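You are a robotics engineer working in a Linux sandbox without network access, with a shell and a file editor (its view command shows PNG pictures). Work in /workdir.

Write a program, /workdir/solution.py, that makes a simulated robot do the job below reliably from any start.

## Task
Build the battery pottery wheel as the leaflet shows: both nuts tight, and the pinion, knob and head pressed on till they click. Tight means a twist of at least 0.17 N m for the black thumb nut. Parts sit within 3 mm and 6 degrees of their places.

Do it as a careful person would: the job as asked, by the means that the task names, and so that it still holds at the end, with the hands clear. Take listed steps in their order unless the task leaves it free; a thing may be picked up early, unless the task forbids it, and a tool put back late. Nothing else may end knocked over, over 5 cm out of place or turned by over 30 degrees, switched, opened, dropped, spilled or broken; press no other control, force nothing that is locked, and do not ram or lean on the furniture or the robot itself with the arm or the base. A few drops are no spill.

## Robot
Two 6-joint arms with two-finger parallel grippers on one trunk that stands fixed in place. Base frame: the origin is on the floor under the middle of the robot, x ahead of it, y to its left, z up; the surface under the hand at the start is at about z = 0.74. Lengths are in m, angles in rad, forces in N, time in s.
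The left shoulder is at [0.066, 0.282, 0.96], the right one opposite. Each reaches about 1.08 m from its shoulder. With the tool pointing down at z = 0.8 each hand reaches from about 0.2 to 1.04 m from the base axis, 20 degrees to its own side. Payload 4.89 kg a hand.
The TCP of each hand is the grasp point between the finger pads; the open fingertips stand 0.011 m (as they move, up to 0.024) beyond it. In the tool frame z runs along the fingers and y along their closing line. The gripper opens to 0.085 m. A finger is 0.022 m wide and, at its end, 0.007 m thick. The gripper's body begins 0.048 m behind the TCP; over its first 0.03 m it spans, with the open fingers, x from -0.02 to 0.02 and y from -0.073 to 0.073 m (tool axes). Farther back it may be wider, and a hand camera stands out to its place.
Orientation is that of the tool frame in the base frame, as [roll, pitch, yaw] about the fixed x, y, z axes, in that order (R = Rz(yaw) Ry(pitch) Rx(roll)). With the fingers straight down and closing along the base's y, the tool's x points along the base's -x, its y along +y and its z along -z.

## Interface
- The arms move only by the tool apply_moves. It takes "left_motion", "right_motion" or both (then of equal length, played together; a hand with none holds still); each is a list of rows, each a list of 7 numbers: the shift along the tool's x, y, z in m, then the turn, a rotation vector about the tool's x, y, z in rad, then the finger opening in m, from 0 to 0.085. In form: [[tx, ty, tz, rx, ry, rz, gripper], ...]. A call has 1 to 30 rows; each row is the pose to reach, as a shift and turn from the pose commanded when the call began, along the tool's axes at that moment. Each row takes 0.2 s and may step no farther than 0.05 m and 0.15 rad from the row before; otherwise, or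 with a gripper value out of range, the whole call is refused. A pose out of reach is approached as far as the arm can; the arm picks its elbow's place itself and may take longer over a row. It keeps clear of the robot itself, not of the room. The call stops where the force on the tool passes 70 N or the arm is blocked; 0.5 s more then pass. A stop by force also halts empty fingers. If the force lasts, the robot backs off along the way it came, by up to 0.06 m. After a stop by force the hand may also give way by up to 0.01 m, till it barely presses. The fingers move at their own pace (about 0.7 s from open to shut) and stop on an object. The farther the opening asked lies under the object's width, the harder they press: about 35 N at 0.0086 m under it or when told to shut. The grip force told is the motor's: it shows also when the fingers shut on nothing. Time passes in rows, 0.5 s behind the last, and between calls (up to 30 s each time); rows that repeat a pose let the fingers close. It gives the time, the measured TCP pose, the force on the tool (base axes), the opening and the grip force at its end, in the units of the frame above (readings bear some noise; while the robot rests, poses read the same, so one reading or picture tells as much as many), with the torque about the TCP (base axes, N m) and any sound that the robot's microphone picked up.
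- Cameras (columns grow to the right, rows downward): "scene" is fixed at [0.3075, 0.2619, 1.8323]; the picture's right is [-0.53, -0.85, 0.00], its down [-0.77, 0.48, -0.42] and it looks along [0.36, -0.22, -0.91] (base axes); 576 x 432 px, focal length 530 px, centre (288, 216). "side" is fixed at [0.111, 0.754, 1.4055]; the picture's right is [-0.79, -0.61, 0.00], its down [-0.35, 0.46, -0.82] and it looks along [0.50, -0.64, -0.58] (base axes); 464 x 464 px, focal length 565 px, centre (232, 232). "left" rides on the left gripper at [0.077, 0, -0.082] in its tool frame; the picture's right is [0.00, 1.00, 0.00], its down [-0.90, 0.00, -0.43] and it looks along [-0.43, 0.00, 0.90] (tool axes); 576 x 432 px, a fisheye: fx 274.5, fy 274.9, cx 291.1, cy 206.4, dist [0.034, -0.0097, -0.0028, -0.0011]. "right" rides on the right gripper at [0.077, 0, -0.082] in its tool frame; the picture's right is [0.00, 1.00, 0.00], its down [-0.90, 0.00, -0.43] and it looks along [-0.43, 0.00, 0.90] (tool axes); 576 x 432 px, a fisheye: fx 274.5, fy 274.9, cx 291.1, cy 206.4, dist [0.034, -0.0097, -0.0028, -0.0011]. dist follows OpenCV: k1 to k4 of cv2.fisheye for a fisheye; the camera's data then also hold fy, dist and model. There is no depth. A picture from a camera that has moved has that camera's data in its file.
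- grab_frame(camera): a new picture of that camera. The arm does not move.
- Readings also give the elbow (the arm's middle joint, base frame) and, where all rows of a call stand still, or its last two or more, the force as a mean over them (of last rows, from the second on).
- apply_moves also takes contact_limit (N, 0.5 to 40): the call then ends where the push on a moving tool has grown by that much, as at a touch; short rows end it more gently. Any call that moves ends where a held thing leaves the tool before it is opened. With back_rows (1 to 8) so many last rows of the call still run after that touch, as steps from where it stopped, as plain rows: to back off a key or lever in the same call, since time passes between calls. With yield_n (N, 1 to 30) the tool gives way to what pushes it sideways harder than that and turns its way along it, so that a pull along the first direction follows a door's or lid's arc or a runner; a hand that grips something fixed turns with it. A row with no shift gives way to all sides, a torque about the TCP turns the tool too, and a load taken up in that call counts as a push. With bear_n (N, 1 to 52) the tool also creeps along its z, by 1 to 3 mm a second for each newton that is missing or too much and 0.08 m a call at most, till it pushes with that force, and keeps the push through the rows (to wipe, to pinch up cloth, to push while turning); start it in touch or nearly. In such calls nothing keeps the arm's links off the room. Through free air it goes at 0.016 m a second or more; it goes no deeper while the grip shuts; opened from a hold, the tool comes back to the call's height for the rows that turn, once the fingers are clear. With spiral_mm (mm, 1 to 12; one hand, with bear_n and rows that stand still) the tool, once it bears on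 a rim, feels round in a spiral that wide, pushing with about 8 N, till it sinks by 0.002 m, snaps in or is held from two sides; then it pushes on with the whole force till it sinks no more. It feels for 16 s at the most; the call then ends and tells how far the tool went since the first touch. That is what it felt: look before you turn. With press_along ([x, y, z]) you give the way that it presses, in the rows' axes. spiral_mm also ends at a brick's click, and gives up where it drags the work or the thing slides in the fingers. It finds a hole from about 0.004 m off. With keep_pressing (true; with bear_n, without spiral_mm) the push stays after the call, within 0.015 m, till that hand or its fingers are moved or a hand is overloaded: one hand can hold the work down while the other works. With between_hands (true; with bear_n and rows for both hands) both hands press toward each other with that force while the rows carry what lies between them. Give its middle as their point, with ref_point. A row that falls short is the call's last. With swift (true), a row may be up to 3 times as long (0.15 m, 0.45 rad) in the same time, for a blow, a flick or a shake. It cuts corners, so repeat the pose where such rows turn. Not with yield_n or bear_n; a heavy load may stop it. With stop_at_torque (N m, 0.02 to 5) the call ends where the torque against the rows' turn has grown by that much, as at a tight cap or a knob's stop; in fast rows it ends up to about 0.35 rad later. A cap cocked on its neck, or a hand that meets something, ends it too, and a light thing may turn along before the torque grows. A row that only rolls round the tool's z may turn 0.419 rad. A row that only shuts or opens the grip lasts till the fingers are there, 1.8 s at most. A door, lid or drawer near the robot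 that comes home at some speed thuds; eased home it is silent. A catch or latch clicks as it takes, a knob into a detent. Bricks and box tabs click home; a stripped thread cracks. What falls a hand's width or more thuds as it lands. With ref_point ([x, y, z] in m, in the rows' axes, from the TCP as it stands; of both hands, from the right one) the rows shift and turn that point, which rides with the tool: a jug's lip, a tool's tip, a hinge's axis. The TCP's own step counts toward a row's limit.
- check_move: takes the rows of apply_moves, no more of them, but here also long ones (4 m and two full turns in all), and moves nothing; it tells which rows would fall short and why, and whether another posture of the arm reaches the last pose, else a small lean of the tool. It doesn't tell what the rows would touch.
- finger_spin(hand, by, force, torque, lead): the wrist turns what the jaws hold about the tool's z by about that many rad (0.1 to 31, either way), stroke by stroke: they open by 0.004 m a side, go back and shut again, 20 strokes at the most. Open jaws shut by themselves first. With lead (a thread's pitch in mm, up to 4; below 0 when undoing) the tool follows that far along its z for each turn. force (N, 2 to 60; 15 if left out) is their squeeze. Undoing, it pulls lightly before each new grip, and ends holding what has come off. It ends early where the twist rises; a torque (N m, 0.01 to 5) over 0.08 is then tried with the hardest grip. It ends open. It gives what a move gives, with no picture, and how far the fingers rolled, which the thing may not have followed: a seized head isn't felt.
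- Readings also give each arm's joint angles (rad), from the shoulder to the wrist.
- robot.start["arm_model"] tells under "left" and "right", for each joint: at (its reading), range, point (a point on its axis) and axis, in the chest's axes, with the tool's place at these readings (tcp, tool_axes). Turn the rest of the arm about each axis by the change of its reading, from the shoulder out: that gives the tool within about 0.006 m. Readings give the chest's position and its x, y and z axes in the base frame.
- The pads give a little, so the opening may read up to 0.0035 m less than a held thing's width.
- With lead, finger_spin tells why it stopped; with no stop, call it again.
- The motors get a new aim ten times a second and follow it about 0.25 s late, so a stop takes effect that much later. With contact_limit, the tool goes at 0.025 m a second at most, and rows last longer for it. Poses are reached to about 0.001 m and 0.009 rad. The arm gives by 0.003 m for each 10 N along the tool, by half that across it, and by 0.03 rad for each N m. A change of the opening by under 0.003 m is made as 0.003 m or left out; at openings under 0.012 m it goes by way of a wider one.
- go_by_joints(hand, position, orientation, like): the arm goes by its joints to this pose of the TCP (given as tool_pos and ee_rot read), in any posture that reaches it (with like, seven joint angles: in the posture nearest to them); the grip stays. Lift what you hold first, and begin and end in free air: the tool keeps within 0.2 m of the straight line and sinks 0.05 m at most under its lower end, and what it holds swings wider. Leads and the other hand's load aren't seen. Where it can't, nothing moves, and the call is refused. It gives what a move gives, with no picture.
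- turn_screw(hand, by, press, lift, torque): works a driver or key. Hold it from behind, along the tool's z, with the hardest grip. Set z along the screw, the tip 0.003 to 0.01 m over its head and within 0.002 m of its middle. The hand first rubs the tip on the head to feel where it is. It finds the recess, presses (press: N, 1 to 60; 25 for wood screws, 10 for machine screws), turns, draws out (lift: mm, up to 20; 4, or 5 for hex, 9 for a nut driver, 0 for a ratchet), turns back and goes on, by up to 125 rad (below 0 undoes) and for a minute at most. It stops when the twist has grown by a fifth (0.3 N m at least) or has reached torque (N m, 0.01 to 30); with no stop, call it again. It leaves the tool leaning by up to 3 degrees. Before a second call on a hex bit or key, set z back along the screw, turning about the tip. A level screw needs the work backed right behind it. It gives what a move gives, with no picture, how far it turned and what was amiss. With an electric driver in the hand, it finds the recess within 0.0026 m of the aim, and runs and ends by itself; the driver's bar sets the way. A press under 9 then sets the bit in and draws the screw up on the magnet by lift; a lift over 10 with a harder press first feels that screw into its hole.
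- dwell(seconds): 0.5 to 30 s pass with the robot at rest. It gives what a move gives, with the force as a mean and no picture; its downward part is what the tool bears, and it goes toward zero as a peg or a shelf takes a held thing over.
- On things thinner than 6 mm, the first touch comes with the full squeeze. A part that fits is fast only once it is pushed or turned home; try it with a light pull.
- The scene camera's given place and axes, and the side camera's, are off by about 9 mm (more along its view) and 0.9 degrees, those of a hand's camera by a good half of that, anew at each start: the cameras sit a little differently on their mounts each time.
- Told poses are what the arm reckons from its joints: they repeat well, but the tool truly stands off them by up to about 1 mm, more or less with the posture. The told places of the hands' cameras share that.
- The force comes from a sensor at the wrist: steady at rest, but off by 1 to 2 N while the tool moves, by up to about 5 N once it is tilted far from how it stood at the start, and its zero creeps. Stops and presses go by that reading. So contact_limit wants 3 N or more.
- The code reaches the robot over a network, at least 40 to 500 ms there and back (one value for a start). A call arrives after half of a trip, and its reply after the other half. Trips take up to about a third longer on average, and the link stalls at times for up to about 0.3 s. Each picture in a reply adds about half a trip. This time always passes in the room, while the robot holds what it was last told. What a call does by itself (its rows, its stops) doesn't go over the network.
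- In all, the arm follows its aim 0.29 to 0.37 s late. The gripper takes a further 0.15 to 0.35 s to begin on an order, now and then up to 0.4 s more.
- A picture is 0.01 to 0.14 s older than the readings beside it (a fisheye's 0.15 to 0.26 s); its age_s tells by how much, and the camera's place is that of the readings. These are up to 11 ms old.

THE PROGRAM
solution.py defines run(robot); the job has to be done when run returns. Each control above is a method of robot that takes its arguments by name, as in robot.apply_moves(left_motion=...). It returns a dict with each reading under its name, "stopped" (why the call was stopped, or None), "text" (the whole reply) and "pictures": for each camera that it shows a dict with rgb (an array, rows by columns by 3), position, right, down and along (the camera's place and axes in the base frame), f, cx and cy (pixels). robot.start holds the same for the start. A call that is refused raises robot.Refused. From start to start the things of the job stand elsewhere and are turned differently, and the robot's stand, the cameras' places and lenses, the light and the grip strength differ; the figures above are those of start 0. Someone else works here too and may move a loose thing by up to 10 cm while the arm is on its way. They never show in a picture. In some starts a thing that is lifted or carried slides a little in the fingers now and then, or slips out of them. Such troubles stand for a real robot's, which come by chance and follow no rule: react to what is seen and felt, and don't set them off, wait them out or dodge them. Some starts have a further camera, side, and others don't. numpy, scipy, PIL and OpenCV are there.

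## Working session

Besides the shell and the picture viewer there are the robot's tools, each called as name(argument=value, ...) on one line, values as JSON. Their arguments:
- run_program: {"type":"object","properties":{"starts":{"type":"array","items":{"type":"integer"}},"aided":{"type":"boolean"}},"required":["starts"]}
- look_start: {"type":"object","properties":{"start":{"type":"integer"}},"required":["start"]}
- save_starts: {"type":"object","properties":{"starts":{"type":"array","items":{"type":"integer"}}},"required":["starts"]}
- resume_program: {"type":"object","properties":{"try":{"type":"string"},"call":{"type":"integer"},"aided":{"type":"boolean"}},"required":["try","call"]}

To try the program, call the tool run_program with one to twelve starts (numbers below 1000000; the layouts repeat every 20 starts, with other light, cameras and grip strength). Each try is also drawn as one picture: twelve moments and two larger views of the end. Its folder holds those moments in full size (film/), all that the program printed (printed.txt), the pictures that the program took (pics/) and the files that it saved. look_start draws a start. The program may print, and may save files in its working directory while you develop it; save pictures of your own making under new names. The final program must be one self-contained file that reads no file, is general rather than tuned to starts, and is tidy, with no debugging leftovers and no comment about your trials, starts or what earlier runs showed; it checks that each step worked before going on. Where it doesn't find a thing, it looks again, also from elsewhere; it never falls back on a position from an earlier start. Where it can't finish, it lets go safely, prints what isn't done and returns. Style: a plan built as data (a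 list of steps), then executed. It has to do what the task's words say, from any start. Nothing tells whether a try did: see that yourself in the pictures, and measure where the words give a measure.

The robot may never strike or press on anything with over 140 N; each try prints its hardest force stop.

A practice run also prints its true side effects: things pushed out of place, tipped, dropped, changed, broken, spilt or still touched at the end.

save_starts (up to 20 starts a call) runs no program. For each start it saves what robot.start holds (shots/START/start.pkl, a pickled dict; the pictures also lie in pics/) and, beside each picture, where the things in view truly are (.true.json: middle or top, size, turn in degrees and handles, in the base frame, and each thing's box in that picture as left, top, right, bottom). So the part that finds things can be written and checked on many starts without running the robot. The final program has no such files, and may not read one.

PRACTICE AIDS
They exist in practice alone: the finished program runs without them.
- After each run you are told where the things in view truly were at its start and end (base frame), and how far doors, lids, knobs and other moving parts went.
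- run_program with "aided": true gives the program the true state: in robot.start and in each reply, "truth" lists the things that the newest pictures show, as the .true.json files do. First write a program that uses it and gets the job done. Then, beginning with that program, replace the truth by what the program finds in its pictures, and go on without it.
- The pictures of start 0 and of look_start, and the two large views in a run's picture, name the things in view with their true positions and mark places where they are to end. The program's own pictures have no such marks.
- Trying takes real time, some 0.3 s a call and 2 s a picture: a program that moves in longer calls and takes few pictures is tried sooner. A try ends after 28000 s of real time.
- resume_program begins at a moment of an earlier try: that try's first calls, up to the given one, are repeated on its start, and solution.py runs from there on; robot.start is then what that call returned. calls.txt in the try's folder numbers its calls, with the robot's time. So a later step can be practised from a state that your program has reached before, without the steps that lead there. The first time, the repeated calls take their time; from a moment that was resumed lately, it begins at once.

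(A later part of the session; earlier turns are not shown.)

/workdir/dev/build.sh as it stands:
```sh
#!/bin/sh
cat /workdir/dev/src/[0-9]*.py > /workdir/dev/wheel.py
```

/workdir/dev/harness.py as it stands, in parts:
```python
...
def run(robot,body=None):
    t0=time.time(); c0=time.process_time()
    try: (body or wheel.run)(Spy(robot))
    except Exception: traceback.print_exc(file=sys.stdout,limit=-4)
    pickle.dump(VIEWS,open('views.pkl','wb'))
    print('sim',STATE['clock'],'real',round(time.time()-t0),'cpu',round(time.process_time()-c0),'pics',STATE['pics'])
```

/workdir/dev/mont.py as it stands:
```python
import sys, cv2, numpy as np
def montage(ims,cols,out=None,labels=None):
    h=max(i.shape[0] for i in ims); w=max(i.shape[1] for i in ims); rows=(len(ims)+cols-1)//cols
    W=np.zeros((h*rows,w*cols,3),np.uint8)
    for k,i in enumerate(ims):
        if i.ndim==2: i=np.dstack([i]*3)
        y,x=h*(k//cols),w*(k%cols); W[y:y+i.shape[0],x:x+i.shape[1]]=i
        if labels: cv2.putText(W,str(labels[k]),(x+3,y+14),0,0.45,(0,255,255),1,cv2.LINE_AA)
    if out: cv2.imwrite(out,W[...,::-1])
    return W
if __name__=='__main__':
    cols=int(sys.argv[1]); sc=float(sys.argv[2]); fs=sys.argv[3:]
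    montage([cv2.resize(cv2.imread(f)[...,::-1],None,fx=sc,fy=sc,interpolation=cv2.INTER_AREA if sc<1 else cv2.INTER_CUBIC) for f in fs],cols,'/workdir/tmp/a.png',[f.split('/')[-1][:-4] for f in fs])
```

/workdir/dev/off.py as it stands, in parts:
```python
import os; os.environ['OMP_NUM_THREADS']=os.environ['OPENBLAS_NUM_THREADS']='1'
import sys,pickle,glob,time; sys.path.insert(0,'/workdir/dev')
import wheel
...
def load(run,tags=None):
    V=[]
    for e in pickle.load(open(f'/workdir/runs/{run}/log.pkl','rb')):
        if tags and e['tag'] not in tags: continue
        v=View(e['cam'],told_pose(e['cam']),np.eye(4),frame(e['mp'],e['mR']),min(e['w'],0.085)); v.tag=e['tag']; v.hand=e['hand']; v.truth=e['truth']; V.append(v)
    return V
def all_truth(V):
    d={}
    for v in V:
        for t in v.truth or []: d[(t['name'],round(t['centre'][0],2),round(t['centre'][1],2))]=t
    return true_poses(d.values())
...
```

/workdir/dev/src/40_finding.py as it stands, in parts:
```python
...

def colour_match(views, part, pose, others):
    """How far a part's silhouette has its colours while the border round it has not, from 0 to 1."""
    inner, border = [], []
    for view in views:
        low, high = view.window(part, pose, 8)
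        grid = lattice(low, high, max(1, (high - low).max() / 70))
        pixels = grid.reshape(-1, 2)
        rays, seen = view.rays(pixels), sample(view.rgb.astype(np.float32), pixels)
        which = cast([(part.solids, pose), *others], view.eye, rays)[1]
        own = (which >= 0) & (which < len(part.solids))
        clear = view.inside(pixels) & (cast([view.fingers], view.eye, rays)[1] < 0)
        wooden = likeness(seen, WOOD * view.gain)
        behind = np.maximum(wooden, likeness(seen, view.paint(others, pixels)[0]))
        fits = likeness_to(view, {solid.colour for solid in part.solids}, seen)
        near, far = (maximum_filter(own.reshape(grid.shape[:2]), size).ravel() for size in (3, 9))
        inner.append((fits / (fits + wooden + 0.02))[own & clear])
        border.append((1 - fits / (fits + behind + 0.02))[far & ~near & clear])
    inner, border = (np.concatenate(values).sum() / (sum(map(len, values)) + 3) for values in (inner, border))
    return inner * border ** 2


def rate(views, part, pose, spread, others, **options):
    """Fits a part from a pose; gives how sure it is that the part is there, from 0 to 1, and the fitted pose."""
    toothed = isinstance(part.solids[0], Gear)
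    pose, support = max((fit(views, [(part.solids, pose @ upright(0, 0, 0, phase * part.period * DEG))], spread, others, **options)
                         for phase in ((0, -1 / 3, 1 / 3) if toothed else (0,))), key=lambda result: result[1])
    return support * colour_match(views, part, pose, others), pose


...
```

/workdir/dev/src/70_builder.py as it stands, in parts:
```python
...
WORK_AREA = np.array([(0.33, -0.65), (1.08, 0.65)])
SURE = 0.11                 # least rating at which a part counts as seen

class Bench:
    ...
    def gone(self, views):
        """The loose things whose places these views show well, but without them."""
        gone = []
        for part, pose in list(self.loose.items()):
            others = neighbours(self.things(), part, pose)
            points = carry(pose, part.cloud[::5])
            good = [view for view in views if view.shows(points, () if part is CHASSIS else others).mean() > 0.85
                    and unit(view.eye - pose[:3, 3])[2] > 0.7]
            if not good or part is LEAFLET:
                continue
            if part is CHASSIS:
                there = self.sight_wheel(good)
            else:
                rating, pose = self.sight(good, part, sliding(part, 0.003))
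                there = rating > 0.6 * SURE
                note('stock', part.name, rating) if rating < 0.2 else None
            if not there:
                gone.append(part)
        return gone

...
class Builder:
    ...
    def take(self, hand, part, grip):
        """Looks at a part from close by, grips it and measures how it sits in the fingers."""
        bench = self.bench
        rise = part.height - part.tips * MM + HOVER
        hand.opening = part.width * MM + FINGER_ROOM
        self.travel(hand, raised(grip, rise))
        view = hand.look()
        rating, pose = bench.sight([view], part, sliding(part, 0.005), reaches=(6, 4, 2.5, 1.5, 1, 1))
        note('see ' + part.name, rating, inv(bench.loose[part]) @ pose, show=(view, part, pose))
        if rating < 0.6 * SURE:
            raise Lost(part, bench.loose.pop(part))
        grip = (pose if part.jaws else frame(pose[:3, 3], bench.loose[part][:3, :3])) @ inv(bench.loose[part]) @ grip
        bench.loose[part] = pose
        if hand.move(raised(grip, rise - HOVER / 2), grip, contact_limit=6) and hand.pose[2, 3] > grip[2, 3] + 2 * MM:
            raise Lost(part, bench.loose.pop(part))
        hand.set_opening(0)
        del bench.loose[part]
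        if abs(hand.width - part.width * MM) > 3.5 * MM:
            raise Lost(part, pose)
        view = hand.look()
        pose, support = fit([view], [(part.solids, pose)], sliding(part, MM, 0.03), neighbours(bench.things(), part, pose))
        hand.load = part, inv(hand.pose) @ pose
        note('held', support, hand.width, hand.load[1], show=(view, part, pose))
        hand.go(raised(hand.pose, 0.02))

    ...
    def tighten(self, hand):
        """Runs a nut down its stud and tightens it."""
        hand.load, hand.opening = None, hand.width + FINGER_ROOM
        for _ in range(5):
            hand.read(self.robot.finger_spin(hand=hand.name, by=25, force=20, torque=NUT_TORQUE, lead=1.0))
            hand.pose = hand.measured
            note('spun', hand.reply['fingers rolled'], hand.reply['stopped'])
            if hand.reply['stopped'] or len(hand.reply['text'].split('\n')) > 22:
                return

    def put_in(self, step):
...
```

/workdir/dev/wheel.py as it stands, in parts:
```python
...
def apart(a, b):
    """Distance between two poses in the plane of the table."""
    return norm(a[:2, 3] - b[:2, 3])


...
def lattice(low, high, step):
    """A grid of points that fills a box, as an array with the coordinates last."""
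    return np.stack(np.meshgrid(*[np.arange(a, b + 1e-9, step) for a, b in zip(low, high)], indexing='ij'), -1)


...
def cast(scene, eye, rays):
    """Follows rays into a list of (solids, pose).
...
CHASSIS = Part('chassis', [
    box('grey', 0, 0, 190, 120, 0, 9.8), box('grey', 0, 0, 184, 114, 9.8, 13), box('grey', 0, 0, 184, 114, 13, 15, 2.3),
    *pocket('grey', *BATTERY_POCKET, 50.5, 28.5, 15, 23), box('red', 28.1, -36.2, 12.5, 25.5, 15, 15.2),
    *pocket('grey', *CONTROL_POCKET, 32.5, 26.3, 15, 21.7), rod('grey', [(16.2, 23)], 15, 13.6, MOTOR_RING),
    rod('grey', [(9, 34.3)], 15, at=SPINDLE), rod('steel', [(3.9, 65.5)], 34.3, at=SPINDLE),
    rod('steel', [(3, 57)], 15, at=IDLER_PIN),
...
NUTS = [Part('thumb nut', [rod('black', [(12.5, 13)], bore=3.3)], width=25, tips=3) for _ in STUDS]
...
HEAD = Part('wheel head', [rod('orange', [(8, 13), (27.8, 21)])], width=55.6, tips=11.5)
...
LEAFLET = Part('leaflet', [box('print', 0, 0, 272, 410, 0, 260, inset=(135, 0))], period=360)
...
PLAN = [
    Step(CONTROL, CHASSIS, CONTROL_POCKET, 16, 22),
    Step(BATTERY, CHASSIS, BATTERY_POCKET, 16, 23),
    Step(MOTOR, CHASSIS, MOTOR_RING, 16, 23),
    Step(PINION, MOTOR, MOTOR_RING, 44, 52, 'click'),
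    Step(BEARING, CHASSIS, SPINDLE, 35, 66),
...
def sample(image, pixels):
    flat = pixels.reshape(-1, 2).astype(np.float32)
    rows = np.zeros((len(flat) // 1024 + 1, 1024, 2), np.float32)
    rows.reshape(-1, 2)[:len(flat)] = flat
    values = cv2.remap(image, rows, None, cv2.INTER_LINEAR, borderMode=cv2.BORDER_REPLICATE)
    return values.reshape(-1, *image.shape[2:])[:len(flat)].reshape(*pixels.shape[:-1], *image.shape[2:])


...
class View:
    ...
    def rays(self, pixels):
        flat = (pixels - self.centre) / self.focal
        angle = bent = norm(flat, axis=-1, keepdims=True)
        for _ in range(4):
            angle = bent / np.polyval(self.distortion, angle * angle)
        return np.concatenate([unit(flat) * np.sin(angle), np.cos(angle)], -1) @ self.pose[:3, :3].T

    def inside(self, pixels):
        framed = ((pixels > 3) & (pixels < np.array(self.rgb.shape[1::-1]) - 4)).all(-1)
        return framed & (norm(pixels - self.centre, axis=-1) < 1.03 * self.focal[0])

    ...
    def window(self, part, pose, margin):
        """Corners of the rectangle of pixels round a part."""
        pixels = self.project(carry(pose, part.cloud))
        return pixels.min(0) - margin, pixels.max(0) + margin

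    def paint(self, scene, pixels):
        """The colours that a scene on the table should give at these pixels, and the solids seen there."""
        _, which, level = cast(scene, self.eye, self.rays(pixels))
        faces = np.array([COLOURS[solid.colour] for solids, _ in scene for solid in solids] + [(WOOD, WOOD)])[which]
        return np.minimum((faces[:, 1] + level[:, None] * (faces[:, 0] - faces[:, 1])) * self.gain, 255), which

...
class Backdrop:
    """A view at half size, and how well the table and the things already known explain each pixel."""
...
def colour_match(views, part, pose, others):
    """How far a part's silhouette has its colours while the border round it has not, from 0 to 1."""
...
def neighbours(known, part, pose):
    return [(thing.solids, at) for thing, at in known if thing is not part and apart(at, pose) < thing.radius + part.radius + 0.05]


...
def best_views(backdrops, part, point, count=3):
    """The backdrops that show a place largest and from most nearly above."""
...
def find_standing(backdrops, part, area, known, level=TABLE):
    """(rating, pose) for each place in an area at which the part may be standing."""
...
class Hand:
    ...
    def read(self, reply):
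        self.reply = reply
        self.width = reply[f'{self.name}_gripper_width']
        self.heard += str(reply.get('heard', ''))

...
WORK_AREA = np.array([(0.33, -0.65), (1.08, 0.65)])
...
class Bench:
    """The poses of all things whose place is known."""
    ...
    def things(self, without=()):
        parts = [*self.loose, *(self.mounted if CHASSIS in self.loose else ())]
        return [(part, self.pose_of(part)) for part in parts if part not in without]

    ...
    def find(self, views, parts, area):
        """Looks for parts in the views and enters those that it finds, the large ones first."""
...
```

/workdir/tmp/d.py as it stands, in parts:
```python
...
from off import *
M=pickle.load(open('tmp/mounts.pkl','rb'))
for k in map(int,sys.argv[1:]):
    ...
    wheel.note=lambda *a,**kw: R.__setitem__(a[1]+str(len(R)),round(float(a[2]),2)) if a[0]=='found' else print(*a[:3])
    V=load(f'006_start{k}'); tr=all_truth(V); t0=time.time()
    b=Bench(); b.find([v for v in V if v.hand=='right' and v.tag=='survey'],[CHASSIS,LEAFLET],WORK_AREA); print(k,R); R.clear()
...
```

```bash
cd /workdir; cat > tmp/e.py <<'EOF'
import sys; sys.path.insert(0,'/workdir/dev')
from off import *
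M=pickle.load(open('tmp/mounts.pkl','rb'))
wheel.note=lambda *a,**kw: None
rows=[]
for k in map(int,sys.argv[1:]):
    V=load(f'006_start{k}'); tr=all_truth(V)
    for v in V: v.pose=v.told@M[k,v.hand]
    b=Bench(); b.find(V,[CHASSIS,LEAFLET],WORK_AREA)
    known=b.things(); B=[Backdrop(v,known) for v in V]
    for j,s in enumerate(PLAN):
        part=s.part
        if part is NUTS[1]: continue
        F=sorted(find_standing(B,part,WORK_AREA,known),key=lambda m:-m[0])
        for i,(r,p) in enumerate(F):
            vs=[x.view for x in best_views(B,part,p[:3,3])]
            c=colour_match(vs,part,p,neighbours(known,part,p))
            ok=i==0 if part is HEAD else min(apart(p,tr[q]) for q in tr if q.name==part.name)<0.004
            if r>0.03: rows.append((k,j,ok,r/max(c,1e-6),c,p,[V.index(v) for v in vs],b.loose[CHASSIS],b.loose[LEAFLET]))
pickle.dump(rows,open(f'tmp/rows{sys.argv[1]}.pkl','wb'))
EOF
python tmp/e.py 0 1 2 & python tmp/e.py 3 4 5; wait
cat > tmp/f.py <<'EOF'
import sys; sys.path.insert(0,'/workdir/dev')
from off import *
M=pickle.load(open('tmp/mounts.pkl','rb'))
R=pickle.load(open('/workdir/tmp/rows0.pkl','rb'))+pickle.load(open('/workdir/tmp/rows3.pkl','rb'))
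VV={}
for k in range(6):
    VV[k]=load(f'006_start{k}')
    for v in VV[k]: v.pose=v.told@M[k,v.hand]
def tone(c,w):
    l=np.log(c+35.); return l-(1-w)*l.mean(-1,keepdims=True)
def cm(views,part,pose,others,w,border):
    A=Bs=0;n=0
    for view in views:
        low, high = view.window(part, pose, 10)
        grid = lattice(low, high, max(1, (high - low).max() / 70))
        pixels = grid.reshape(-1, 2)
        seen=sample(view.rgb.astype(np.float32), pixels)
        P,which=view.paint([(part.solids,pose),*others],pixels); Bk=view.paint(others,pixels)[0]
        own = (which >= 0) & (which < len(part.solids))
        clear = view.inside(pixels) & (cast([view.fingers], view.eye, view.rays(pixels))[1] < 0)
        far=maximum_filter(own.reshape(grid.shape[:2]), border).ravel()&clear
        P,Bk=(cv2.GaussianBlur(x.reshape(*grid.shape[:2],3),(0,0),1).reshape(-1,3) for x in (P,Bk))
        S,P,Bk=(tone(x[far],w) for x in (seen,P,Bk))
        if not far.any(): continue
        e=S-P; e-=e.mean()*0.8; f=S-Bk; f-=f.mean()*0.8
        A+=(e**2).sum(); Bs+=(f**2).sum(); n+=len(e)
    return max(0,1-A/(Bs+1e-3))
for w,border in ((0.3,11),(0.15,11)):
    print(w,border)
    Q=[(PLAN[j].part.name,ok,s,cm([VV[k][i] for i in vi],PLAN[j].part,p,neighbours([(CHASSIS,ch),(LEAFLET,lf)],PLAN[j].part,p),w,border)) for k,j,ok,s,c,p,vi,ch,lf in R]
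    for n in dict.fromkeys(r[0] for r in Q):
        f=lambda L:' '.join(f'{r[2]:.2f}*{r[3]:.2f}' for r in L)
        T=sorted([r for r in Q if r[0]==n and r[1]],key=lambda r:r[3]*r[2]); W=sorted([r for r in Q if r[0]==n and not r[1]],key=lambda r:-r[3]*r[2])
        print(f'{n:15s}',len(T),f(T[:3]),' | ',f(W[:3]))
EOF
python tmp/f.py
```

```text
0.3 11
speed control   6 0.49*0.88 0.51*0.93 0.51*0.94  |  0.20*0.29 0.10*0.43 0.14*0.19
battery pack    6 0.54*0.93 0.55*0.92 0.61*0.91  |  0.19*0.25 0.18*0.24 0.31*0.12
motor           6 0.41*0.77 0.48*0.79 0.50*0.81  |  0.31*0.48 0.23*0.51 0.17*0.45
pinion          6 0.21*0.73 0.24*0.73 0.33*0.72  |  0.17*0.26 0.13*0.32 0.14*0.26
thrust bearing  6 0.44*0.09 0.45*0.83 0.48*0.85  |  0.24*0.56 0.24*0.52 0.20*0.54
spacer sleeve   6 0.52*0.85 0.59*0.85 0.57*0.90  |  0.21*0.35 0.22*0.33 0.19*0.36
idler gear      6 0.29*0.59 0.40*0.60 0.38*0.67  |  0.08*0.26 0.09*0.18 0.09*0.05
spindle gear    6 0.41*0.80 0.39*0.88 0.40*0.87  |  
cover           6 0.55*0.94 0.60*0.94 0.66*0.95  |  0.22*0.65 0.17*0.61 0.19*0.49
speed knob      6 0.47*0.91 0.49*0.93 0.58*0.92  |  0.25*0.66 0.30*0.51 0.27*0.56
thumb nut       12 0.50*0.88 0.53*0.88 0.57*0.83  |  0.21*0.33 0.13*0.45 0.16*0.29
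slip pan        6 0.44*0.91 0.51*0.93 0.53*0.93  |  
wheel head      6 0.44*0.00 0.33*0.63 0.38*0.73  |  0.16*0.58 0.15*0.59 0.14*0.58
guide post      6 0.50*0.93 0.57*0.87 0.56*0.94  |  0.19*0.35 0.21*0.18 0.15*0.24
guide arm       6 0.62*0.84 0.62*0.84 0.65*0.92  |  0.35*0.74 0.27*0.71 0.19*0.45
0.15 11
speed control   6 0.49*0.90 0.51*0.94 0.51*0.94  |  0.20*0.30 0.10*0.45 0.14*0.18
battery pack    6 0.54*0.95 0.55*0.94 0.61*0.92  |  0.19*0.23 0.18*0.20 0.15*0.17
motor           6 0.41*0.84 0.48*0.85 0.54*0.82  |  0.31*0.61 0.23*0.58 0.17*0.55
pinion          6 0.21*0.75 0.24*0.76 0.33*0.78  |  0.17*0.29 0.13*0.35 0.14*0.29
thrust bearing  6 0.44*0.00 0.45*0.87 0.48*0.88  |  0.24*0.63 0.24*0.57 0.20*0.59
spacer sleeve   6 0.52*0.89 0.57*0.90 0.59*0.87  |  0.22*0.49 0.24*0.46 0.20*0.55
idler gear      6 0.29*0.63 0.40*0.64 0.38*0.70  |  0.08*0.26 0.09*0.14 0.09*0.01
spindle gear    6 0.39*0.89 0.41*0.86 0.40*0.92  |  
cover           6 0.55*0.97 0.60*0.97 0.66*0.97  |  0.22*0.73 0.17*0.70 0.21*0.49
speed knob      6 0.47*0.94 0.49*0.95 0.58*0.95  |  0.25*0.69 0.30*0.56 0.27*0.60
thumb nut       12 0.50*0.91 0.53*0.91 0.57*0.85  |  0.13*0.54 0.21*0.32 0.16*0.41
slip pan        6 0.44*0.96 0.51*0.97 0.53*0.96  |  
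wheel head      6 0.44*0.00 0.33*0.67 0.38*0.79  |  0.16*0.61 0.15*0.62 0.14*0.61
guide post      6 0.50*0.95 0.57*0.87 0.56*0.95  |  0.19*0.37 0.15*0.28 0.21*0.20
guide arm       6 0.62*0.85 0.62*0.85 0.65*0.94  |  0.35*0.76 0.27*0.74 0.19*0.45
```

```bash
cd /workdir; sed -i '/^for w,border/,$d' tmp/f.py; cat >> tmp/f.py <<'EOF'
ims=[];lab=[]
def pair(view,part,pose):
    low, high = view.window(part, pose, 10); c=(low+high)/2; h=(high-low).max()/2
    px=lattice(c-h,c+h,2*h/119).transpose(1,0,2)
    return np.hstack([sample(view.rgb,px),view.paint([(part.solids,pose)],px.reshape(-1,2))[0].reshape(*px.shape[:2],3).astype(np.uint8)])
for k,j,ok,s,c,p,vi,ch,lf in R:
    part=PLAN[j].part
    if ok and part in (HEAD,BEARING,IDLER,PINION,MOTOR):
        ims.append((j,k,pair(VV[k][vi[0]],part,p),f'{k} {cm([VV[k][i] for i in vi],part,p,[],0.3,11):.2f} {VV[k][vi[0]].gain}'))
ims.sort(key=lambda x:x[:2])
montage([i[2] for i in ims],6,'tmp/a.png',[i[3] for i in ims])
EOF
python tmp/f.py
```

```text
(no output)
```

View /workdir/tmp/a.png

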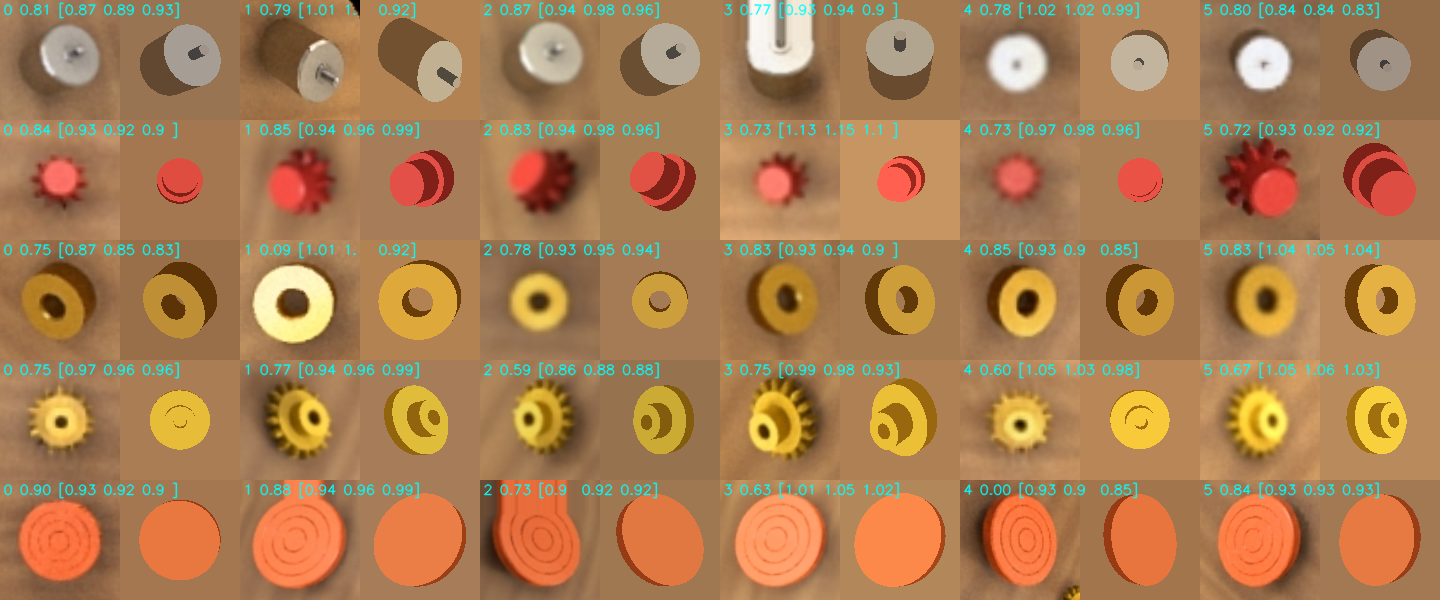

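```bash
cd /workdir; python - <<'EOF'
p='dev/src/40_finding.py'; s=open(p).read()
a=s.index('def colour_match'); b=s.index('def rate(')
s=s[:a]+'''def colour_match(view, part, pose, others):
    """The share of what stands out from the background in and round a silhouette that the part explains."""
    low, high = view.window(part, pose, 10)
    grid = lattice(low, high, max(1, (high - low).max() / 70))
    shape, pixels = grid.shape[:2], grid.reshape(-1, 2)
    (painted, which), behind = view.paint([(part.solids, pose), *others], pixels), view.paint(others, pixels)[0]
    own = (which >= 0) & (which < len(part.solids))
    near = maximum_filter(own.reshape(shape), 11).ravel() & view.inside(pixels)
    near &= cast([view.fingers], view.eye, view.rays(pixels))[1] < 0
    if (own & near).sum() < 20:
        return 0.0
    seen = np.log(sample(view.rgb, pixels)[near] + 35.0)

    def misfit(colours):
        colours = cv2.GaussianBlur(np.minimum(colours, 255).reshape(*shape, 3), (0, 0), 1).reshape(-1, 3)
        error = seen - np.log(colours[near] + 35)
        error -= 0.75 * error.mean(1, keepdims=True)
        return ((error - 0.8 * error.mean()) ** 2).sum()

    return max(0, 1 - min(misfit(painted + glare * own[:, None]) for glare in (0, 20, 45, 80)) / misfit(behind))


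'''+s[b:]
s=s.replace("return support * colour_match(views, part, pose, others), pose","return support * np.mean([colour_match(view, part, pose, others) for view in views]) ** 2, pose")
open(p,'w').write(s)
EOF
dev/build.sh; sed -i '/^def tone/,$d' tmp/f.py; cat >> tmp/f.py <<'EOF'
Q=[(PLAN[j].part.name,ok,s,np.mean([colour_match(VV[k][i],PLAN[j].part,p,neighbours([(CHASSIS,ch),(LEAFLET,lf)],PLAN[j].part,p)) for i in vi])) for k,j,ok,s,c,p,vi,ch,lf in R]
for n in dict.fromkeys(r[0] for r in Q):
    f=lambda L:' '.join(f'{r[2]:.2f}*{r[3]:.2f}={r[2]*r[3]**2:.2f}' for r in L)
    T=sorted([r for r in Q if r[0]==n and r[1]],key=lambda r:r[3]**2*r[2]); W=sorted([r for r in Q if r[0]==n and not r[1]],key=lambda r:-r[3]**2*r[2])
    print(f'{n:15s}',len(T),f(T[:3]),' | ',f(W[:3]))
EOF
python tmp/f.py
```

```text
speed control   6 0.49*0.90=0.40 0.51*0.93=0.44 0.51*0.94=0.45  |  0.20*0.40=0.03 0.10*0.49=0.02 0.14*0.36=0.02
battery pack    6 0.55*0.93=0.48 0.54*0.94=0.48 0.63*0.92=0.53  |  0.31*0.50=0.08 0.19*0.61=0.07 0.18*0.53=0.05
motor           6 0.41*0.81=0.27 0.48*0.83=0.33 0.50*0.87=0.38  |  0.31*0.79=0.19 0.23*0.69=0.11 0.17*0.68=0.08
pinion          6 0.21*0.79=0.13 0.24*0.76=0.14 0.33*0.74=0.18  |  0.17*0.37=0.02 0.13*0.33=0.01 0.14*0.31=0.01
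thrust bearing  6 0.44*0.64=0.18 0.45*0.86=0.33 0.48*0.86=0.36  |  0.24*0.57=0.08 0.24*0.53=0.07 0.19*0.57=0.06
spacer sleeve   6 0.52*0.87=0.39 0.57*0.86=0.42 0.59*0.85=0.42  |  0.22*0.56=0.07 0.20*0.59=0.07 0.21*0.54=0.06
idler gear      6 0.29*0.64=0.12 0.40*0.69=0.19 0.38*0.75=0.22  |  0.09*0.50=0.02 0.08*0.47=0.02 0.09*0.36=0.01
spindle gear    6 0.41*0.83=0.28 0.39*0.88=0.30 0.40*0.90=0.32  |  
cover           6 0.55*0.95=0.50 0.60*0.96=0.55 0.66*0.97=0.62  |  0.22*0.71=0.11 0.17*0.67=0.07 0.19*0.63=0.07
speed knob      6 0.47*0.92=0.40 0.49*0.93=0.42 0.58*0.93=0.50  |  0.25*0.71=0.12 0.24*0.63=0.10 0.27*0.59=0.10
thumb nut       12 0.57*0.84=0.40 0.50*0.90=0.41 0.53*0.89=0.42  |  0.13*0.49=0.03 0.21*0.33=0.02 0.10*0.45=0.02
slip pan        6 0.44*0.93=0.39 0.53*0.94=0.46 0.51*0.95=0.47  |  
wheel head      6 0.44*0.57=0.14 0.33*0.81=0.21 0.38*0.84=0.27  |  0.16*0.58=0.05 0.15*0.57=0.05 0.14*0.58=0.05
guide post      6 0.50*0.93=0.43 0.57*0.90=0.46 0.56*0.94=0.49  |  0.19*0.45=0.04 0.21*0.38=0.03 0.15*0.43=0.03
guide arm       6 0.62*0.93=0.54 0.62*0.93=0.54 0.65*0.95=0.58  |  0.35*0.76=0.20 0.27*0.80=0.17 0.19*0.45=0.04
```

```bash
cd /workdir; python - <<'EOF'
p='dev/src/40_finding.py'; s=open(p).read()
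s=s.replace("return support * np.mean([colour_match(view, part, pose, others) for view in views]) ** 2, pose",
"""colours = np.mean([colour_match(view, part, pose, others) for view in views])
    return support * colours ** 2 * (1.6 if toothed else 1), pose""")
open(p,'w').write(s)
p='dev/src/70_builder.py'; s=open(p).read()
s=s.replace("SURE = 0.11 ","SURE = 0.13 ")
s=s.replace("""            if hand.reply['stopped'] or len(hand.reply['text'].split('\\n')) > 22:
""","""            if hand.reply['stopped'] or float(hand.reply['fingers rolled']) < 12:
""")
s=s.replace("rating < 0.6 * SURE","rating < 0.3 * SURE").replace("rating > 0.6 * SURE","rating > 0.5 * SURE")
open(p,'w').write(s)
EOF
dev/build.sh; cat > solution.py <<'EOF'
import sys; sys.path.insert(0,'/workdir/dev')
import harness
def run(robot): harness.run(robot)
EOF
python -c "
import sys; sys.path.insert(0,'dev'); import harness"
```

```text
(no output)
```

run_program(starts=[1,2,4,7], aided=true)

```text
start 1: the program ran to its end; ended at 257 s after 121 calls; force stops 0; side effects: none; picture: runs/008_start1/film.png
truly, at the start (base frame, m): wheel chassis middle [0.74, 0.15, 0.776], turned -90.0 degrees; battery pack middle [0.614, 0.419, 0.749], turned -106.0 degrees; blue speed control middle [0.763, 0.336, 0.77], turned 162.0 degrees; motor middle [0.678, 0.345, 0.758], turned -60.0 degrees; black spacer sleeve middle [0.674, 0.007, 0.754], turned -136.0 degrees; brass thrust bearing middle [0.612, 0.161, 0.744], turned -2.0 degrees; yellow idler gear middle [0.655, -0.076, 0.748], turned -29.0 degrees; spindle gear middle [0.78, -0.313, 0.763], turned 21.0 degrees; green wheel cover middle [0.967, 0.499, 0.775], turned -176.0 degrees; purple slip pan middle [0.947, -0.186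, 0.753], turned -9.0 degrees; teal guide post middle [0.572, 0.3, 0.771], turned 89.0 degrees; teal guide arm middle [0.852, -0.091, 0.747], turned -112.0 degrees; red pinion middle [0.899, 0.129, 0.748], turned 91.0 degrees; black thumb nut middle [0.728, -0.063, 0.746], turned -162.0 degrees; black thumb nut middle [0.627, 0.04, 0.746], turned -53.0 degrees; white speed knob middle [0.748, 0.282, 0.748], turned -84.0 degrees
truly, at the end (base frame, m): wheel chassis middle [0.74, 0.15, 0.776], turned -90.0 degrees; battery pack middle [0.704, 0.14, 0.765], turned -90.0 degrees; blue speed control middle [0.71, 0.088, 0.786], turned 90.0 degrees; motor middle [0.764, 0.122, 0.774], turned -150.0 degrees; black spacer sleeve middle [0.674, 0.007, 0.754], turned -136.0 degrees; brass thrust bearing middle [0.612, 0.161, 0.744], turned -2.0 degrees; yellow idler gear middle [0.655, -0.076, 0.748], turned -29.0 degrees; spindle gear middle [0.78, -0.313, 0.763], turned 21.0 degrees; green wheel cover middle [0.967, 0.499, 0.775], turned -176.0 degrees; purple slip pan middle [0.947, -0.186, 0.753], turned -9.0 degrees; teal guide post middle [0.572, 0.3, 0.771], turned 89.0 degrees; teal guide arm middle [0.852, -0.091, 0.747], turned -112.0 degrees; red pinion middle [0.764, 0.122, 0.792], turned 44.0 degrees; black thumb nut middle [0.728, -0.063, 0.746], turned -162.0 degrees; black thumb nut middle [0.627, 0.04, 0.746], turned -53.0 degrees; white speed knob middle [0.748, 0.282, 0.748], turned -84.0 degrees
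Traceback (most recent call last):
  File "/workdir/dev/harness.py", line 44, in run
    try: (body or wheel.run)(Spy(robot))
         ~~~~~~~~~~~~~~~~~~~^^^^^^^^^^^^
  File "/workdir/dev/wheel.py", line 1276, in run
    builder.carry_out(step)
    ~~~~~~~~~~~~~~~~~^^^^^^
  File "/workdir/dev/wheel.py", line 1266, in carry_out
    self.search([CHASSIS, step.part])
    ~~~~~~~~~~~^^^^^^^^^^^^^^^^^^^^^^
  File "/workdir/dev/wheel.py", line 1083, in search
    raise Hopeless(f'the {part.name} was not found')
wheel.Hopeless: the pinion was not found
sim 256.5 real 299 cpu 34 pics 45

start 2: the program ran to its end; ended at 188 s after 96 calls; force stops 0; side effects: none; picture: runs/008_start2/film.png
truly, at the start (base frame, m): wheel chassis middle [0.69, -0.05, 0.776], turned -90.0 degrees; battery pack middle [0.57, 0.302, 0.749], turned -169.0 degrees; blue speed control middle [0.524, 0.215, 0.77], turned -146.0 degrees; motor middle [0.813, 0.027, 0.758], turned -63.0 degrees; black spacer sleeve middle [0.752, -0.181, 0.754], turned 29.0 degrees; brass thrust bearing middle [0.553, -0.396, 0.744], turned -86.0 degrees; yellow idler gear middle [0.536, -0.135, 0.748], turned 121.0 degrees; spindle gear middle [0.828, -0.134, 0.763], turned -50.0 degrees; green wheel cover middle [0.759, 0.195, 0.775], turned -97.0 degrees; purple slip pan middle [0.884, -0.392, 0.753], turned 90.0 degrees; teal guide post middle [0.816, -0.196, 0.771], turned 94.0 degrees; teal guide arm middle [0.738, -0.371, 0.747], turned -107.0 degrees; red pinion middle [0.597, 0.17, 0.748], turned -107.0 degrees; black thumb nut middle [0.785, -0.267, 0.746], turned 83.0 degrees; black thumb nut middle [0.588, -0.35, 0.746], turned 79.0 degrees; white speed knob middle [0.725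, 0.379, 0.748], turned -42.0 degrees
truly, at the end (base frame, m): wheel chassis middle [0.69, -0.05, 0.776], turned -90.0 degrees; battery pack middle [0.659, -0.06, 0.769], turned -90.0 degrees; blue speed control middle [0.66, -0.113, 0.786], turned 90.0 degrees; motor middle [0.813, 0.027, 0.758], turned -63.0 degrees; black spacer sleeve middle [0.752, -0.181, 0.754], turned 29.0 degrees; brass thrust bearing middle [0.553, -0.396, 0.744], turned -86.0 degrees; yellow idler gear middle [0.536, -0.135, 0.748], turned 121.0 degrees; spindle gear middle [0.828, -0.134, 0.763], turned -50.0 degrees; green wheel cover middle [0.759, 0.195, 0.775], turned -97.0 degrees; purple slip pan middle [0.884, -0.392, 0.753], turned 90.0 degrees; teal guide post middle [0.816, -0.196, 0.771], turned 94.0 degrees; teal guide arm middle [0.738, -0.371, 0.747], turned -107.0 degrees; red pinion middle [0.597, 0.17, 0.748], turned -107.0 degrees; black thumb nut middle [0.785, -0.267, 0.746], turned 83.0 degrees; black thumb nut middle [0.588, -0.35, 0.746], turned 79.0 degrees; white speed knob middle [0.725, 0.379, 0.748], turned -42.0 degrees
Traceback (most recent call last):
  File "/workdir/dev/wheel.py", line 1181, in line_up
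    self.travel(hand, hand.nearest_reached(raised(hover, 0.02) @ frame((-part.radius, 0, 0))) if wide else hover)
    ~~~~~~~~~~~^^^^^^^^^^^^^^^^^^^^^^^^^^^^^^^^^^^^^^^^^^^^^^^^^^^^^^^^^^^^^^^^^^^^^^^^^^^^^^^^^^^^^^^^^^^^^^^^^^
  File "/workdir/dev/wheel.py", line 1006, in travel
    hand.go(*stops, target, step=0.028 if hand.load else 0.047)
    ~~~~~~~^^^^^^^^^^^^^^^^^^^^^^^^^^^^^^^^^^^^^^^^^^^^^^^^^^^^
  File "/workdir/dev/wheel.py", line 817, in go
    self.check_hold()
    ~~~~~~~~~~~~~~~^^
  File "/workdir/dev/wheel.py", line 824, in check_hold
    raise Lost(part, self.pose)
wheel.Lost: the battery pack is not where it should be

During handling of the above exception, another exception occurred:

Traceback (most recent call last):
  File "/workdir/dev/wheel.py", line 1276, in run
    builder.carry_out(step)
    ~~~~~~~~~~~~~~~~~^^^^^^
  File "/workdir/dev/wheel.py", line 1267, in carry_out
    if self.attempt(self.put_in, step):
       ~~~~~~~~~~~~^^^^^^^^^^^^^^^^^^^
  File "/workdir/dev/wheel.py", line 1261, in attempt
    self.search([trouble.part], trouble.near)
    ~~~~~~~~~~~^^^^^^^^^^^^^^^^^^^^^^^^^^^^^^
  File "/workdir/dev/wheel.py", line 1083, in search
    raise Hopeless(f'the {part.name} was not found')
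wheel.Hopeless: the battery pack was not found
sim 188.2 real 242 cpu 37 pics 39

start 4: the program ran to its end; ended at 155 s after 83 calls; force stops 0; side effects: pw pinion is still touched; picture: runs/008_start4/film.png
truly, at the start (base frame, m): wheel chassis middle [0.787, 0.136, 0.776], turned 91.0 degrees; battery pack middle [0.81, 0.306, 0.749], turned 13.0 degrees; blue speed control middle [0.616, 0.338, 0.77], turned 67.0 degrees; motor middle [0.533, 0.4, 0.758], turned -111.0 degrees; black spacer sleeve middle [0.758, 0.354, 0.754], turned -140.0 degrees; brass thrust bearing middle [0.639, -0.004, 0.744], turned 109.0 degrees; yellow idler gear middle [0.552, -0.07, 0.748], turned 101.0 degrees; spindle gear middle [0.6, 0.108, 0.763], turned 20.0 degrees; green wheel cover middle [0.821, 0.521, 0.775], turned 26.0 degrees; purple slip pan middle [0.801, -0.177, 0.753], turned -10.0 degrees; teal guide post middle [0.621, -0.306, 0.771], turned 45.0 degrees; teal guide arm middle [0.873, -0.03, 0.747], turned -104.0 degrees; red pinion middle [0.673, 0.407, 0.748], turned -73.0 degrees; black thumb nut middle [0.551, 0.18, 0.746], turned 62.0 degrees; black thumb nut middle [0.613, -0.204, 0.746], turned 152.0 degrees; white speed knob middle [0.646, 0.197, 0.748], turned -177.0 degrees
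truly, at the end (base frame, m): wheel chassis middle [0.787, 0.136, 0.776], turned 91.0 degrees; battery pack middle [0.822, 0.147, 0.765], turned 91.0 degrees; blue speed control middle [0.816, 0.198, 0.786], turned -89.0 degrees; motor middle [0.763, 0.163, 0.774], turned 144.0 degrees; black spacer sleeve middle [0.758, 0.354, 0.754], turned -140.0 degrees; brass thrust bearing middle [0.639, -0.004, 0.744], turned 109.0 degrees; yellow idler gear middle [0.552, -0.07, 0.748], turned 101.0 degrees; spindle gear middle [0.6, 0.108, 0.763], turned 20.0 degrees; green wheel cover middle [0.821, 0.521, 0.775], turned 26.0 degrees; purple slip pan middle [0.801, -0.177, 0.753], turned -10.0 degrees; teal guide post middle [0.621, -0.306, 0.771], turned 45.0 degrees; teal guide arm middle [0.873, -0.03, 0.747], turned -104.0 degrees; red pinion middle [0.764, 0.163, 0.798], turned -139.0 degrees; black thumb nut middle [0.551, 0.18, 0.746], turned 62.0 degrees; black thumb nut middle [0.613, -0.204, 0.746], turned 152.0 degrees; white speed knob middle [0.646, 0.197, 0.748], turned -177.0 degrees
Traceback (most recent call last):
  File "/workdir/dev/wheel.py", line 1267, in carry_out
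    if self.attempt(self.put_in, step):
       ~~~~~~~~~~~~^^^^^^^^^^^^^^^^^^^
  File "/workdir/dev/wheel.py", line 1250, in attempt
    action(*arguments)
    ~~~~~~^^^^^^^^^^^^
  File "/workdir/dev/wheel.py", line 1233, in put_in
    self.press(hand, part)
    ~~~~~~~~~~^^^^^^^^^^^^
  File "/workdir/dev/wheel.py", line 1209, in press
    raise Hopeless(f'the {part.name} did not click')
wheel.Hopeless: the pinion did not click
sim 154.9 real 197 cpu 27 pics 29

start 7: the program ran to its end; ended at 214 s after 120 calls; force stops 0; side effects: none; picture: runs/008_start7/film.png
truly, at the start (base frame, m): wheel chassis middle [0.799, 0.171, 0.776], turned -168.0 degrees; battery pack middle [0.74, 0.468, 0.749], turned 156.0 degrees; blue speed control middle [0.639, 0.306, 0.77], turned -130.0 degrees; motor middle [0.586, 0.057, 0.758], turned 131.0 degrees; black spacer sleeve middle [0.668, 0.163, 0.754], turned 3.0 degrees; brass thrust bearing middle [0.873, -0.146, 0.744], turned -25.0 degrees; yellow idler gear middle [0.646, 0.403, 0.748], turned -73.0 degrees; spindle gear middle [0.684, -0.064, 0.763], turned 84.0 degrees; green wheel cover middle [0.882, 0.533, 0.775], turned 90.0 degrees; purple slip pan middle [0.912, -0.266, 0.753], turned -13.0 degrees; teal guide post middle [0.723, 0.055, 0.771], turned -95.0 degrees; teal guide arm middle [0.682, -0.145, 0.747], turned -138.0 degrees; red pinion middle [0.847, 0.29, 0.748], turned -116.0 degrees; black thumb nut middle [0.793, 0.023, 0.746], turned 68.0 degrees; black thumb nut middle [0.629, -0.256, 0.746], turned 80.0 degrees; white speed knob middle [0.754, 0.403, 0.748], turned -20.0 degrees
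truly, at the end (base frame, m): wheel chassis middle [0.799, 0.171, 0.776], turned -168.0 degrees; battery pack middle [0.782, 0.204, 0.765], turned -167.0 degrees; blue speed control middle [0.733, 0.187, 0.786], turned -169.0 degrees; motor middle [0.778, 0.142, 0.774], turned 158.0 degrees; black spacer sleeve middle [0.668, 0.163, 0.754], turned 3.0 degrees; brass thrust bearing middle [0.873, -0.146, 0.744], turned -25.0 degrees; yellow idler gear middle [0.646, 0.403, 0.748], turned -73.0 degrees; spindle gear middle [0.684, -0.064, 0.763], turned 84.0 degrees; green wheel cover middle [0.882, 0.533, 0.775], turned 90.0 degrees; purple slip pan middle [0.912, -0.266, 0.753], turned -13.0 degrees; teal guide post middle [0.723, 0.055, 0.771], turned -95.0 degrees; teal guide arm middle [0.682, -0.145, 0.747], turned -138.0 degrees; red pinion middle [0.778, 0.142, 0.792], turned -50.0 degrees; black thumb nut middle [0.793, 0.023, 0.746], turned 68.0 degrees; black thumb nut middle [0.629, -0.256, 0.746], turned 80.0 degrees; white speed knob middle [0.754, 0.403, 0.748], turned -20.0 degrees
Traceback (most recent call last):
  File "/workdir/dev/harness.py", line 44, in run
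    try: (body or wheel.run)(Spy(robot))
         ~~~~~~~~~~~~~~~~~~~^^^^^^^^^^^^
  File "/workdir/dev/wheel.py", line 1276, in run
    builder.carry_out(step)
    ~~~~~~~~~~~~~~~~~^^^^^^
  File "/workdir/dev/wheel.py", line 1266, in carry_out
    self.search([CHASSIS, step.part])
    ~~~~~~~~~~~^^^^^^^^^^^^^^^^^^^^^^
  File "/workdir/dev/wheel.py", line 1083, in search
    raise Hopeless(f'the {part.name} was not found')
wheel.Hopeless: the pinion was not found
sim 214.1 real 274 cpu 34 pics 45
```

```bash
cd /workdir; sed -i "s/except Exception: traceback.print_exc(file=sys.stdout,limit=-4)/except Exception as e: print('EXC',repr(e),traceback.extract_tb(e.__traceback__)[-1][1:3]); traceback.print_exc(file=open('trace.txt','w'))/" dev/harness.py; grep -v found runs/008_start1/notes.txt | cut -c1-130; echo; grep -v found runs/008_start2/notes.txt | tail -n +3| cut -c1-130; echo; tail -9 runs/008_start4/notes.txt; tail -4 runs/008_start4/calls.log | cut -c1-300
```

```text
[15 33s p7] calibrated left 0.60 [-1.9 2. 2.7 1.5 -0.5 -0.1] 0.001791
[30 67s p14] calibrated right 0.58 [ -0.9 -2. -10.8 3.8 -0.4 1.8] -0.0001219
[30 67s p14] way speed control left 7.76 0
[33 94s p15] see speed control 0.54 [ 0.3 -0.8 0. 0. 0. 10.1]
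[36 100s p16] held 0.41 0.0241 [ -0.2 -0.6 33.2 -10.3 3140.3 2.1]
[39 107s p17]    truth in hand [ 0.5 0.2 -0.1] tilt 0
[39 107s p17] chassis 0.53 [1.4 0. 0. 0. 0. 1.4]
[39 107s p17] load 0.35 [ 0.3 -0.1 0. 0. 0. -0. ]
[41 110s p17] down [-0.3 -0.5 -0.1 0.2 0.7 -0.2]
[44 114s p18] chassis 0.62 [ 0.1 -0.1 0. 0. 0. -1.8]
[44 114s p18] placed 0.33 [-0.1 -0. 0. 0. 0. 2.8]
[44 114s p18] way battery pack left 7.75 0
[47 121s p19] see battery pack 0.64 [ 0.5 0.4 0. 0. 0. -5.4]
[50 126s p20] held 0.60 0.0259 [ -0.1 -0.5 34.3 3140.6 -4.2 -0.5]
[53 132s p21]    truth in hand [-2. 0. 0.3] tilt 0
[53 132s p21] chassis 0.53 [0.3 0.6 0. 0. 0. 0.8]
[53 132s p21] load 0.54 [ 0. 0. -0. 0. -0. 0.]
[55 136s p21] down [-0.2 -0.1 0.1 -2.6 0.7 0.6]
[58 139s p22] chassis 0.62 [-0.1 0.1 0. 0. 0. -2.1]
[58 139s p22] placed 0.55 [-0. 0. 0. 0. 0. 4.]
[58 139s p22] way motor left 5.88 0
[60 144s p23] see motor 0.34 [-0.4 -0.9 0. 0. 0. 0. ]
[63 149s p24] held 0.28 0.0255 [ 0.1 -0.4 36.7 -12.6 -3140.8  3.2]
[66 156s p25]    truth in hand [-0.3 0.4 0.5] tilt 0
[66 156s p25] chassis 0.49 [-0.5 -0.8 0. 0. 0. 1.3]
[66 156s p25] load 0.30 [-0.3 -0.2 0. 0. 0. 0. ]
[68 160s p25] down [-0.5 -0.7 0.1 -2.5 0.8 -0. ]
[71 163s p26] chassis 0.57 [ 0.2 0.2 0. 0. 0. -1.7]
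[71 163s p26] placed 0.16 [-0.1 -0.3 0. 0. 0. -0. ]
[71 163s p26] way pinion left 4.48 0
[73 168s p27] see pinion 0.36 [ -0.2 -0.8 0. 0. 0. -33. ]
[76 172s p28] held 0.13 0.0147 [ 0.2 -0.5 33.2 60.2 -3136.  3.8]
[79 177s p29]    truth in hand [-0.1 0.5 2.7] tilt 1
[79 177s p29] chassis 0.53 [-0.1 -0.1 0. 0. 0. 1.9]
[79 177s p29] load 0.21 [-0.7 -0.2 0. -0. 0. -0. ]
[81 181s p29] down [-0.5 -0.3 1.1 0.7 4. -0.3]
[82 183s p29] pressed 22 snap
[84 187s p29] TROUBLE the left hand did not get where it was sent: the arm fell short
[103 220s p37] chassis 0.51 [-0. 0.1 0. 0. 0. -0.4]
[121 256s p45] chassis 0.53 [ 0.2 -0. 0. 0. 0. -0.2]

[30 61s p14] way speed control left 7.31 0
[33 86s p15] see speed control 0.53 [ -0.2 -0.8 0. 0. 0. -12.1]
[36 91s p16] held 0.41 0.0239 [ 0.2 -0.3 33.2 -7.4 -3137.7  9.3]
[40 98s p17]    truth in hand [-0.7 0.9 0.6] tilt 0
[40 98s p17] chassis 0.45 [-0.4 -2. 0. 0. 0. -5.7]
[40 98s p17] load 0.36 [ 0.2 -0.1 0. 0. 0. 0. ]
[42 100s p17] down [ 0.3 0.6 0.1 -6.7 -1.1 -3.5]
[45 103s p18] chassis 0.53 [ 0.5 0.9 0. 0. 0. -1.4]
[45 103s p18] placed 0.29 [ 0.2 -0.1 0. 0. 0. -12.4]
[45 103s p18] way battery pack left 7.63 0
[47 107s p19] see battery pack 0.56 [ 0.7 0.9 0. 0. 0. 11.4]
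[50 111s p20] held 0.51 0.026 [ -0. -0.6 34.2 3141.1 9.6 -3.3]
[52 117s p20] TROUBLE the battery pack is not where it should be
[61 132s p23] chassis 0.43 [ 0. -0.1 0. 0. 0. -0.2]
[78 158s p31] chassis 0.47 [0.4 0.5 0. 0. 0. 5.4]
[96 188s p39] chassis 0.41 [ 0.3 -0.3 0. 0. 0. -2.4]

[71 136s p26] way pinion left 4.19 0
[73 140s p27] see pinion 0.30 [ -1.2 0.6 0. 0. 0. -12.2]
[76 144s p28] held 0.08223 0.0147 [ -0.5 -1.3 34. 435. -3109.6 -1.3]
[79 149s p29]    truth in hand [-1.4 1.1 3.5] tilt 1
[79 149s p29] chassis 0.49 [-0.4 -0.5 0. 0. 0. -4.8]
[79 149s p29] load 0.21 [-0.5 -0.4 0. 0. 0. 0. ]
[81 151s p29] down [-0.4 0.2 6.8 0.8 1. 0.8]
[82 153s p29] pressed 22 
[83 155s p29] pressed 27 
[80 150.0] apply_moves left {'left_motion': 1} p=[0.7622, 0.1657, 0.8303] F=[-0.5, 0.0, 0.2] M=[0.0, -0.08, 0.01] w=0.0147 g=32.7 [] []
[81 151.2] apply_moves left {'left_motion': 1, 'contact_limit': 8} p=[0.762, 0.1653, 0.8252] F=[0.7, 0.5, 0.4] M=[-0.08, 0.1, 0.0] w=0.0147 g=33.4 ["stopped in row 1 (left hand): the force on the tool changed by as much as was asked; the commanded pose now lies on the row's line, as far along as the
[82 153.0] apply_moves left {'left_motion': 6, 'bear_n': 22} p=[0.7629, 0.1646, 0.8241] F=[-3.7, 1.1, 22.1] M=[0.02, 0.26, 0.0] w=0.0147 g=32.5 [] []
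[83 154.9] apply_moves left {'left_motion': 6, 'bear_n': 27} p=[0.7628, 0.1645, 0.8239] F=[-3.6, 1.2, 25.9] M=[-0.01, 0.22, 0.01] w=0.0147 g=33.1 [] []
```

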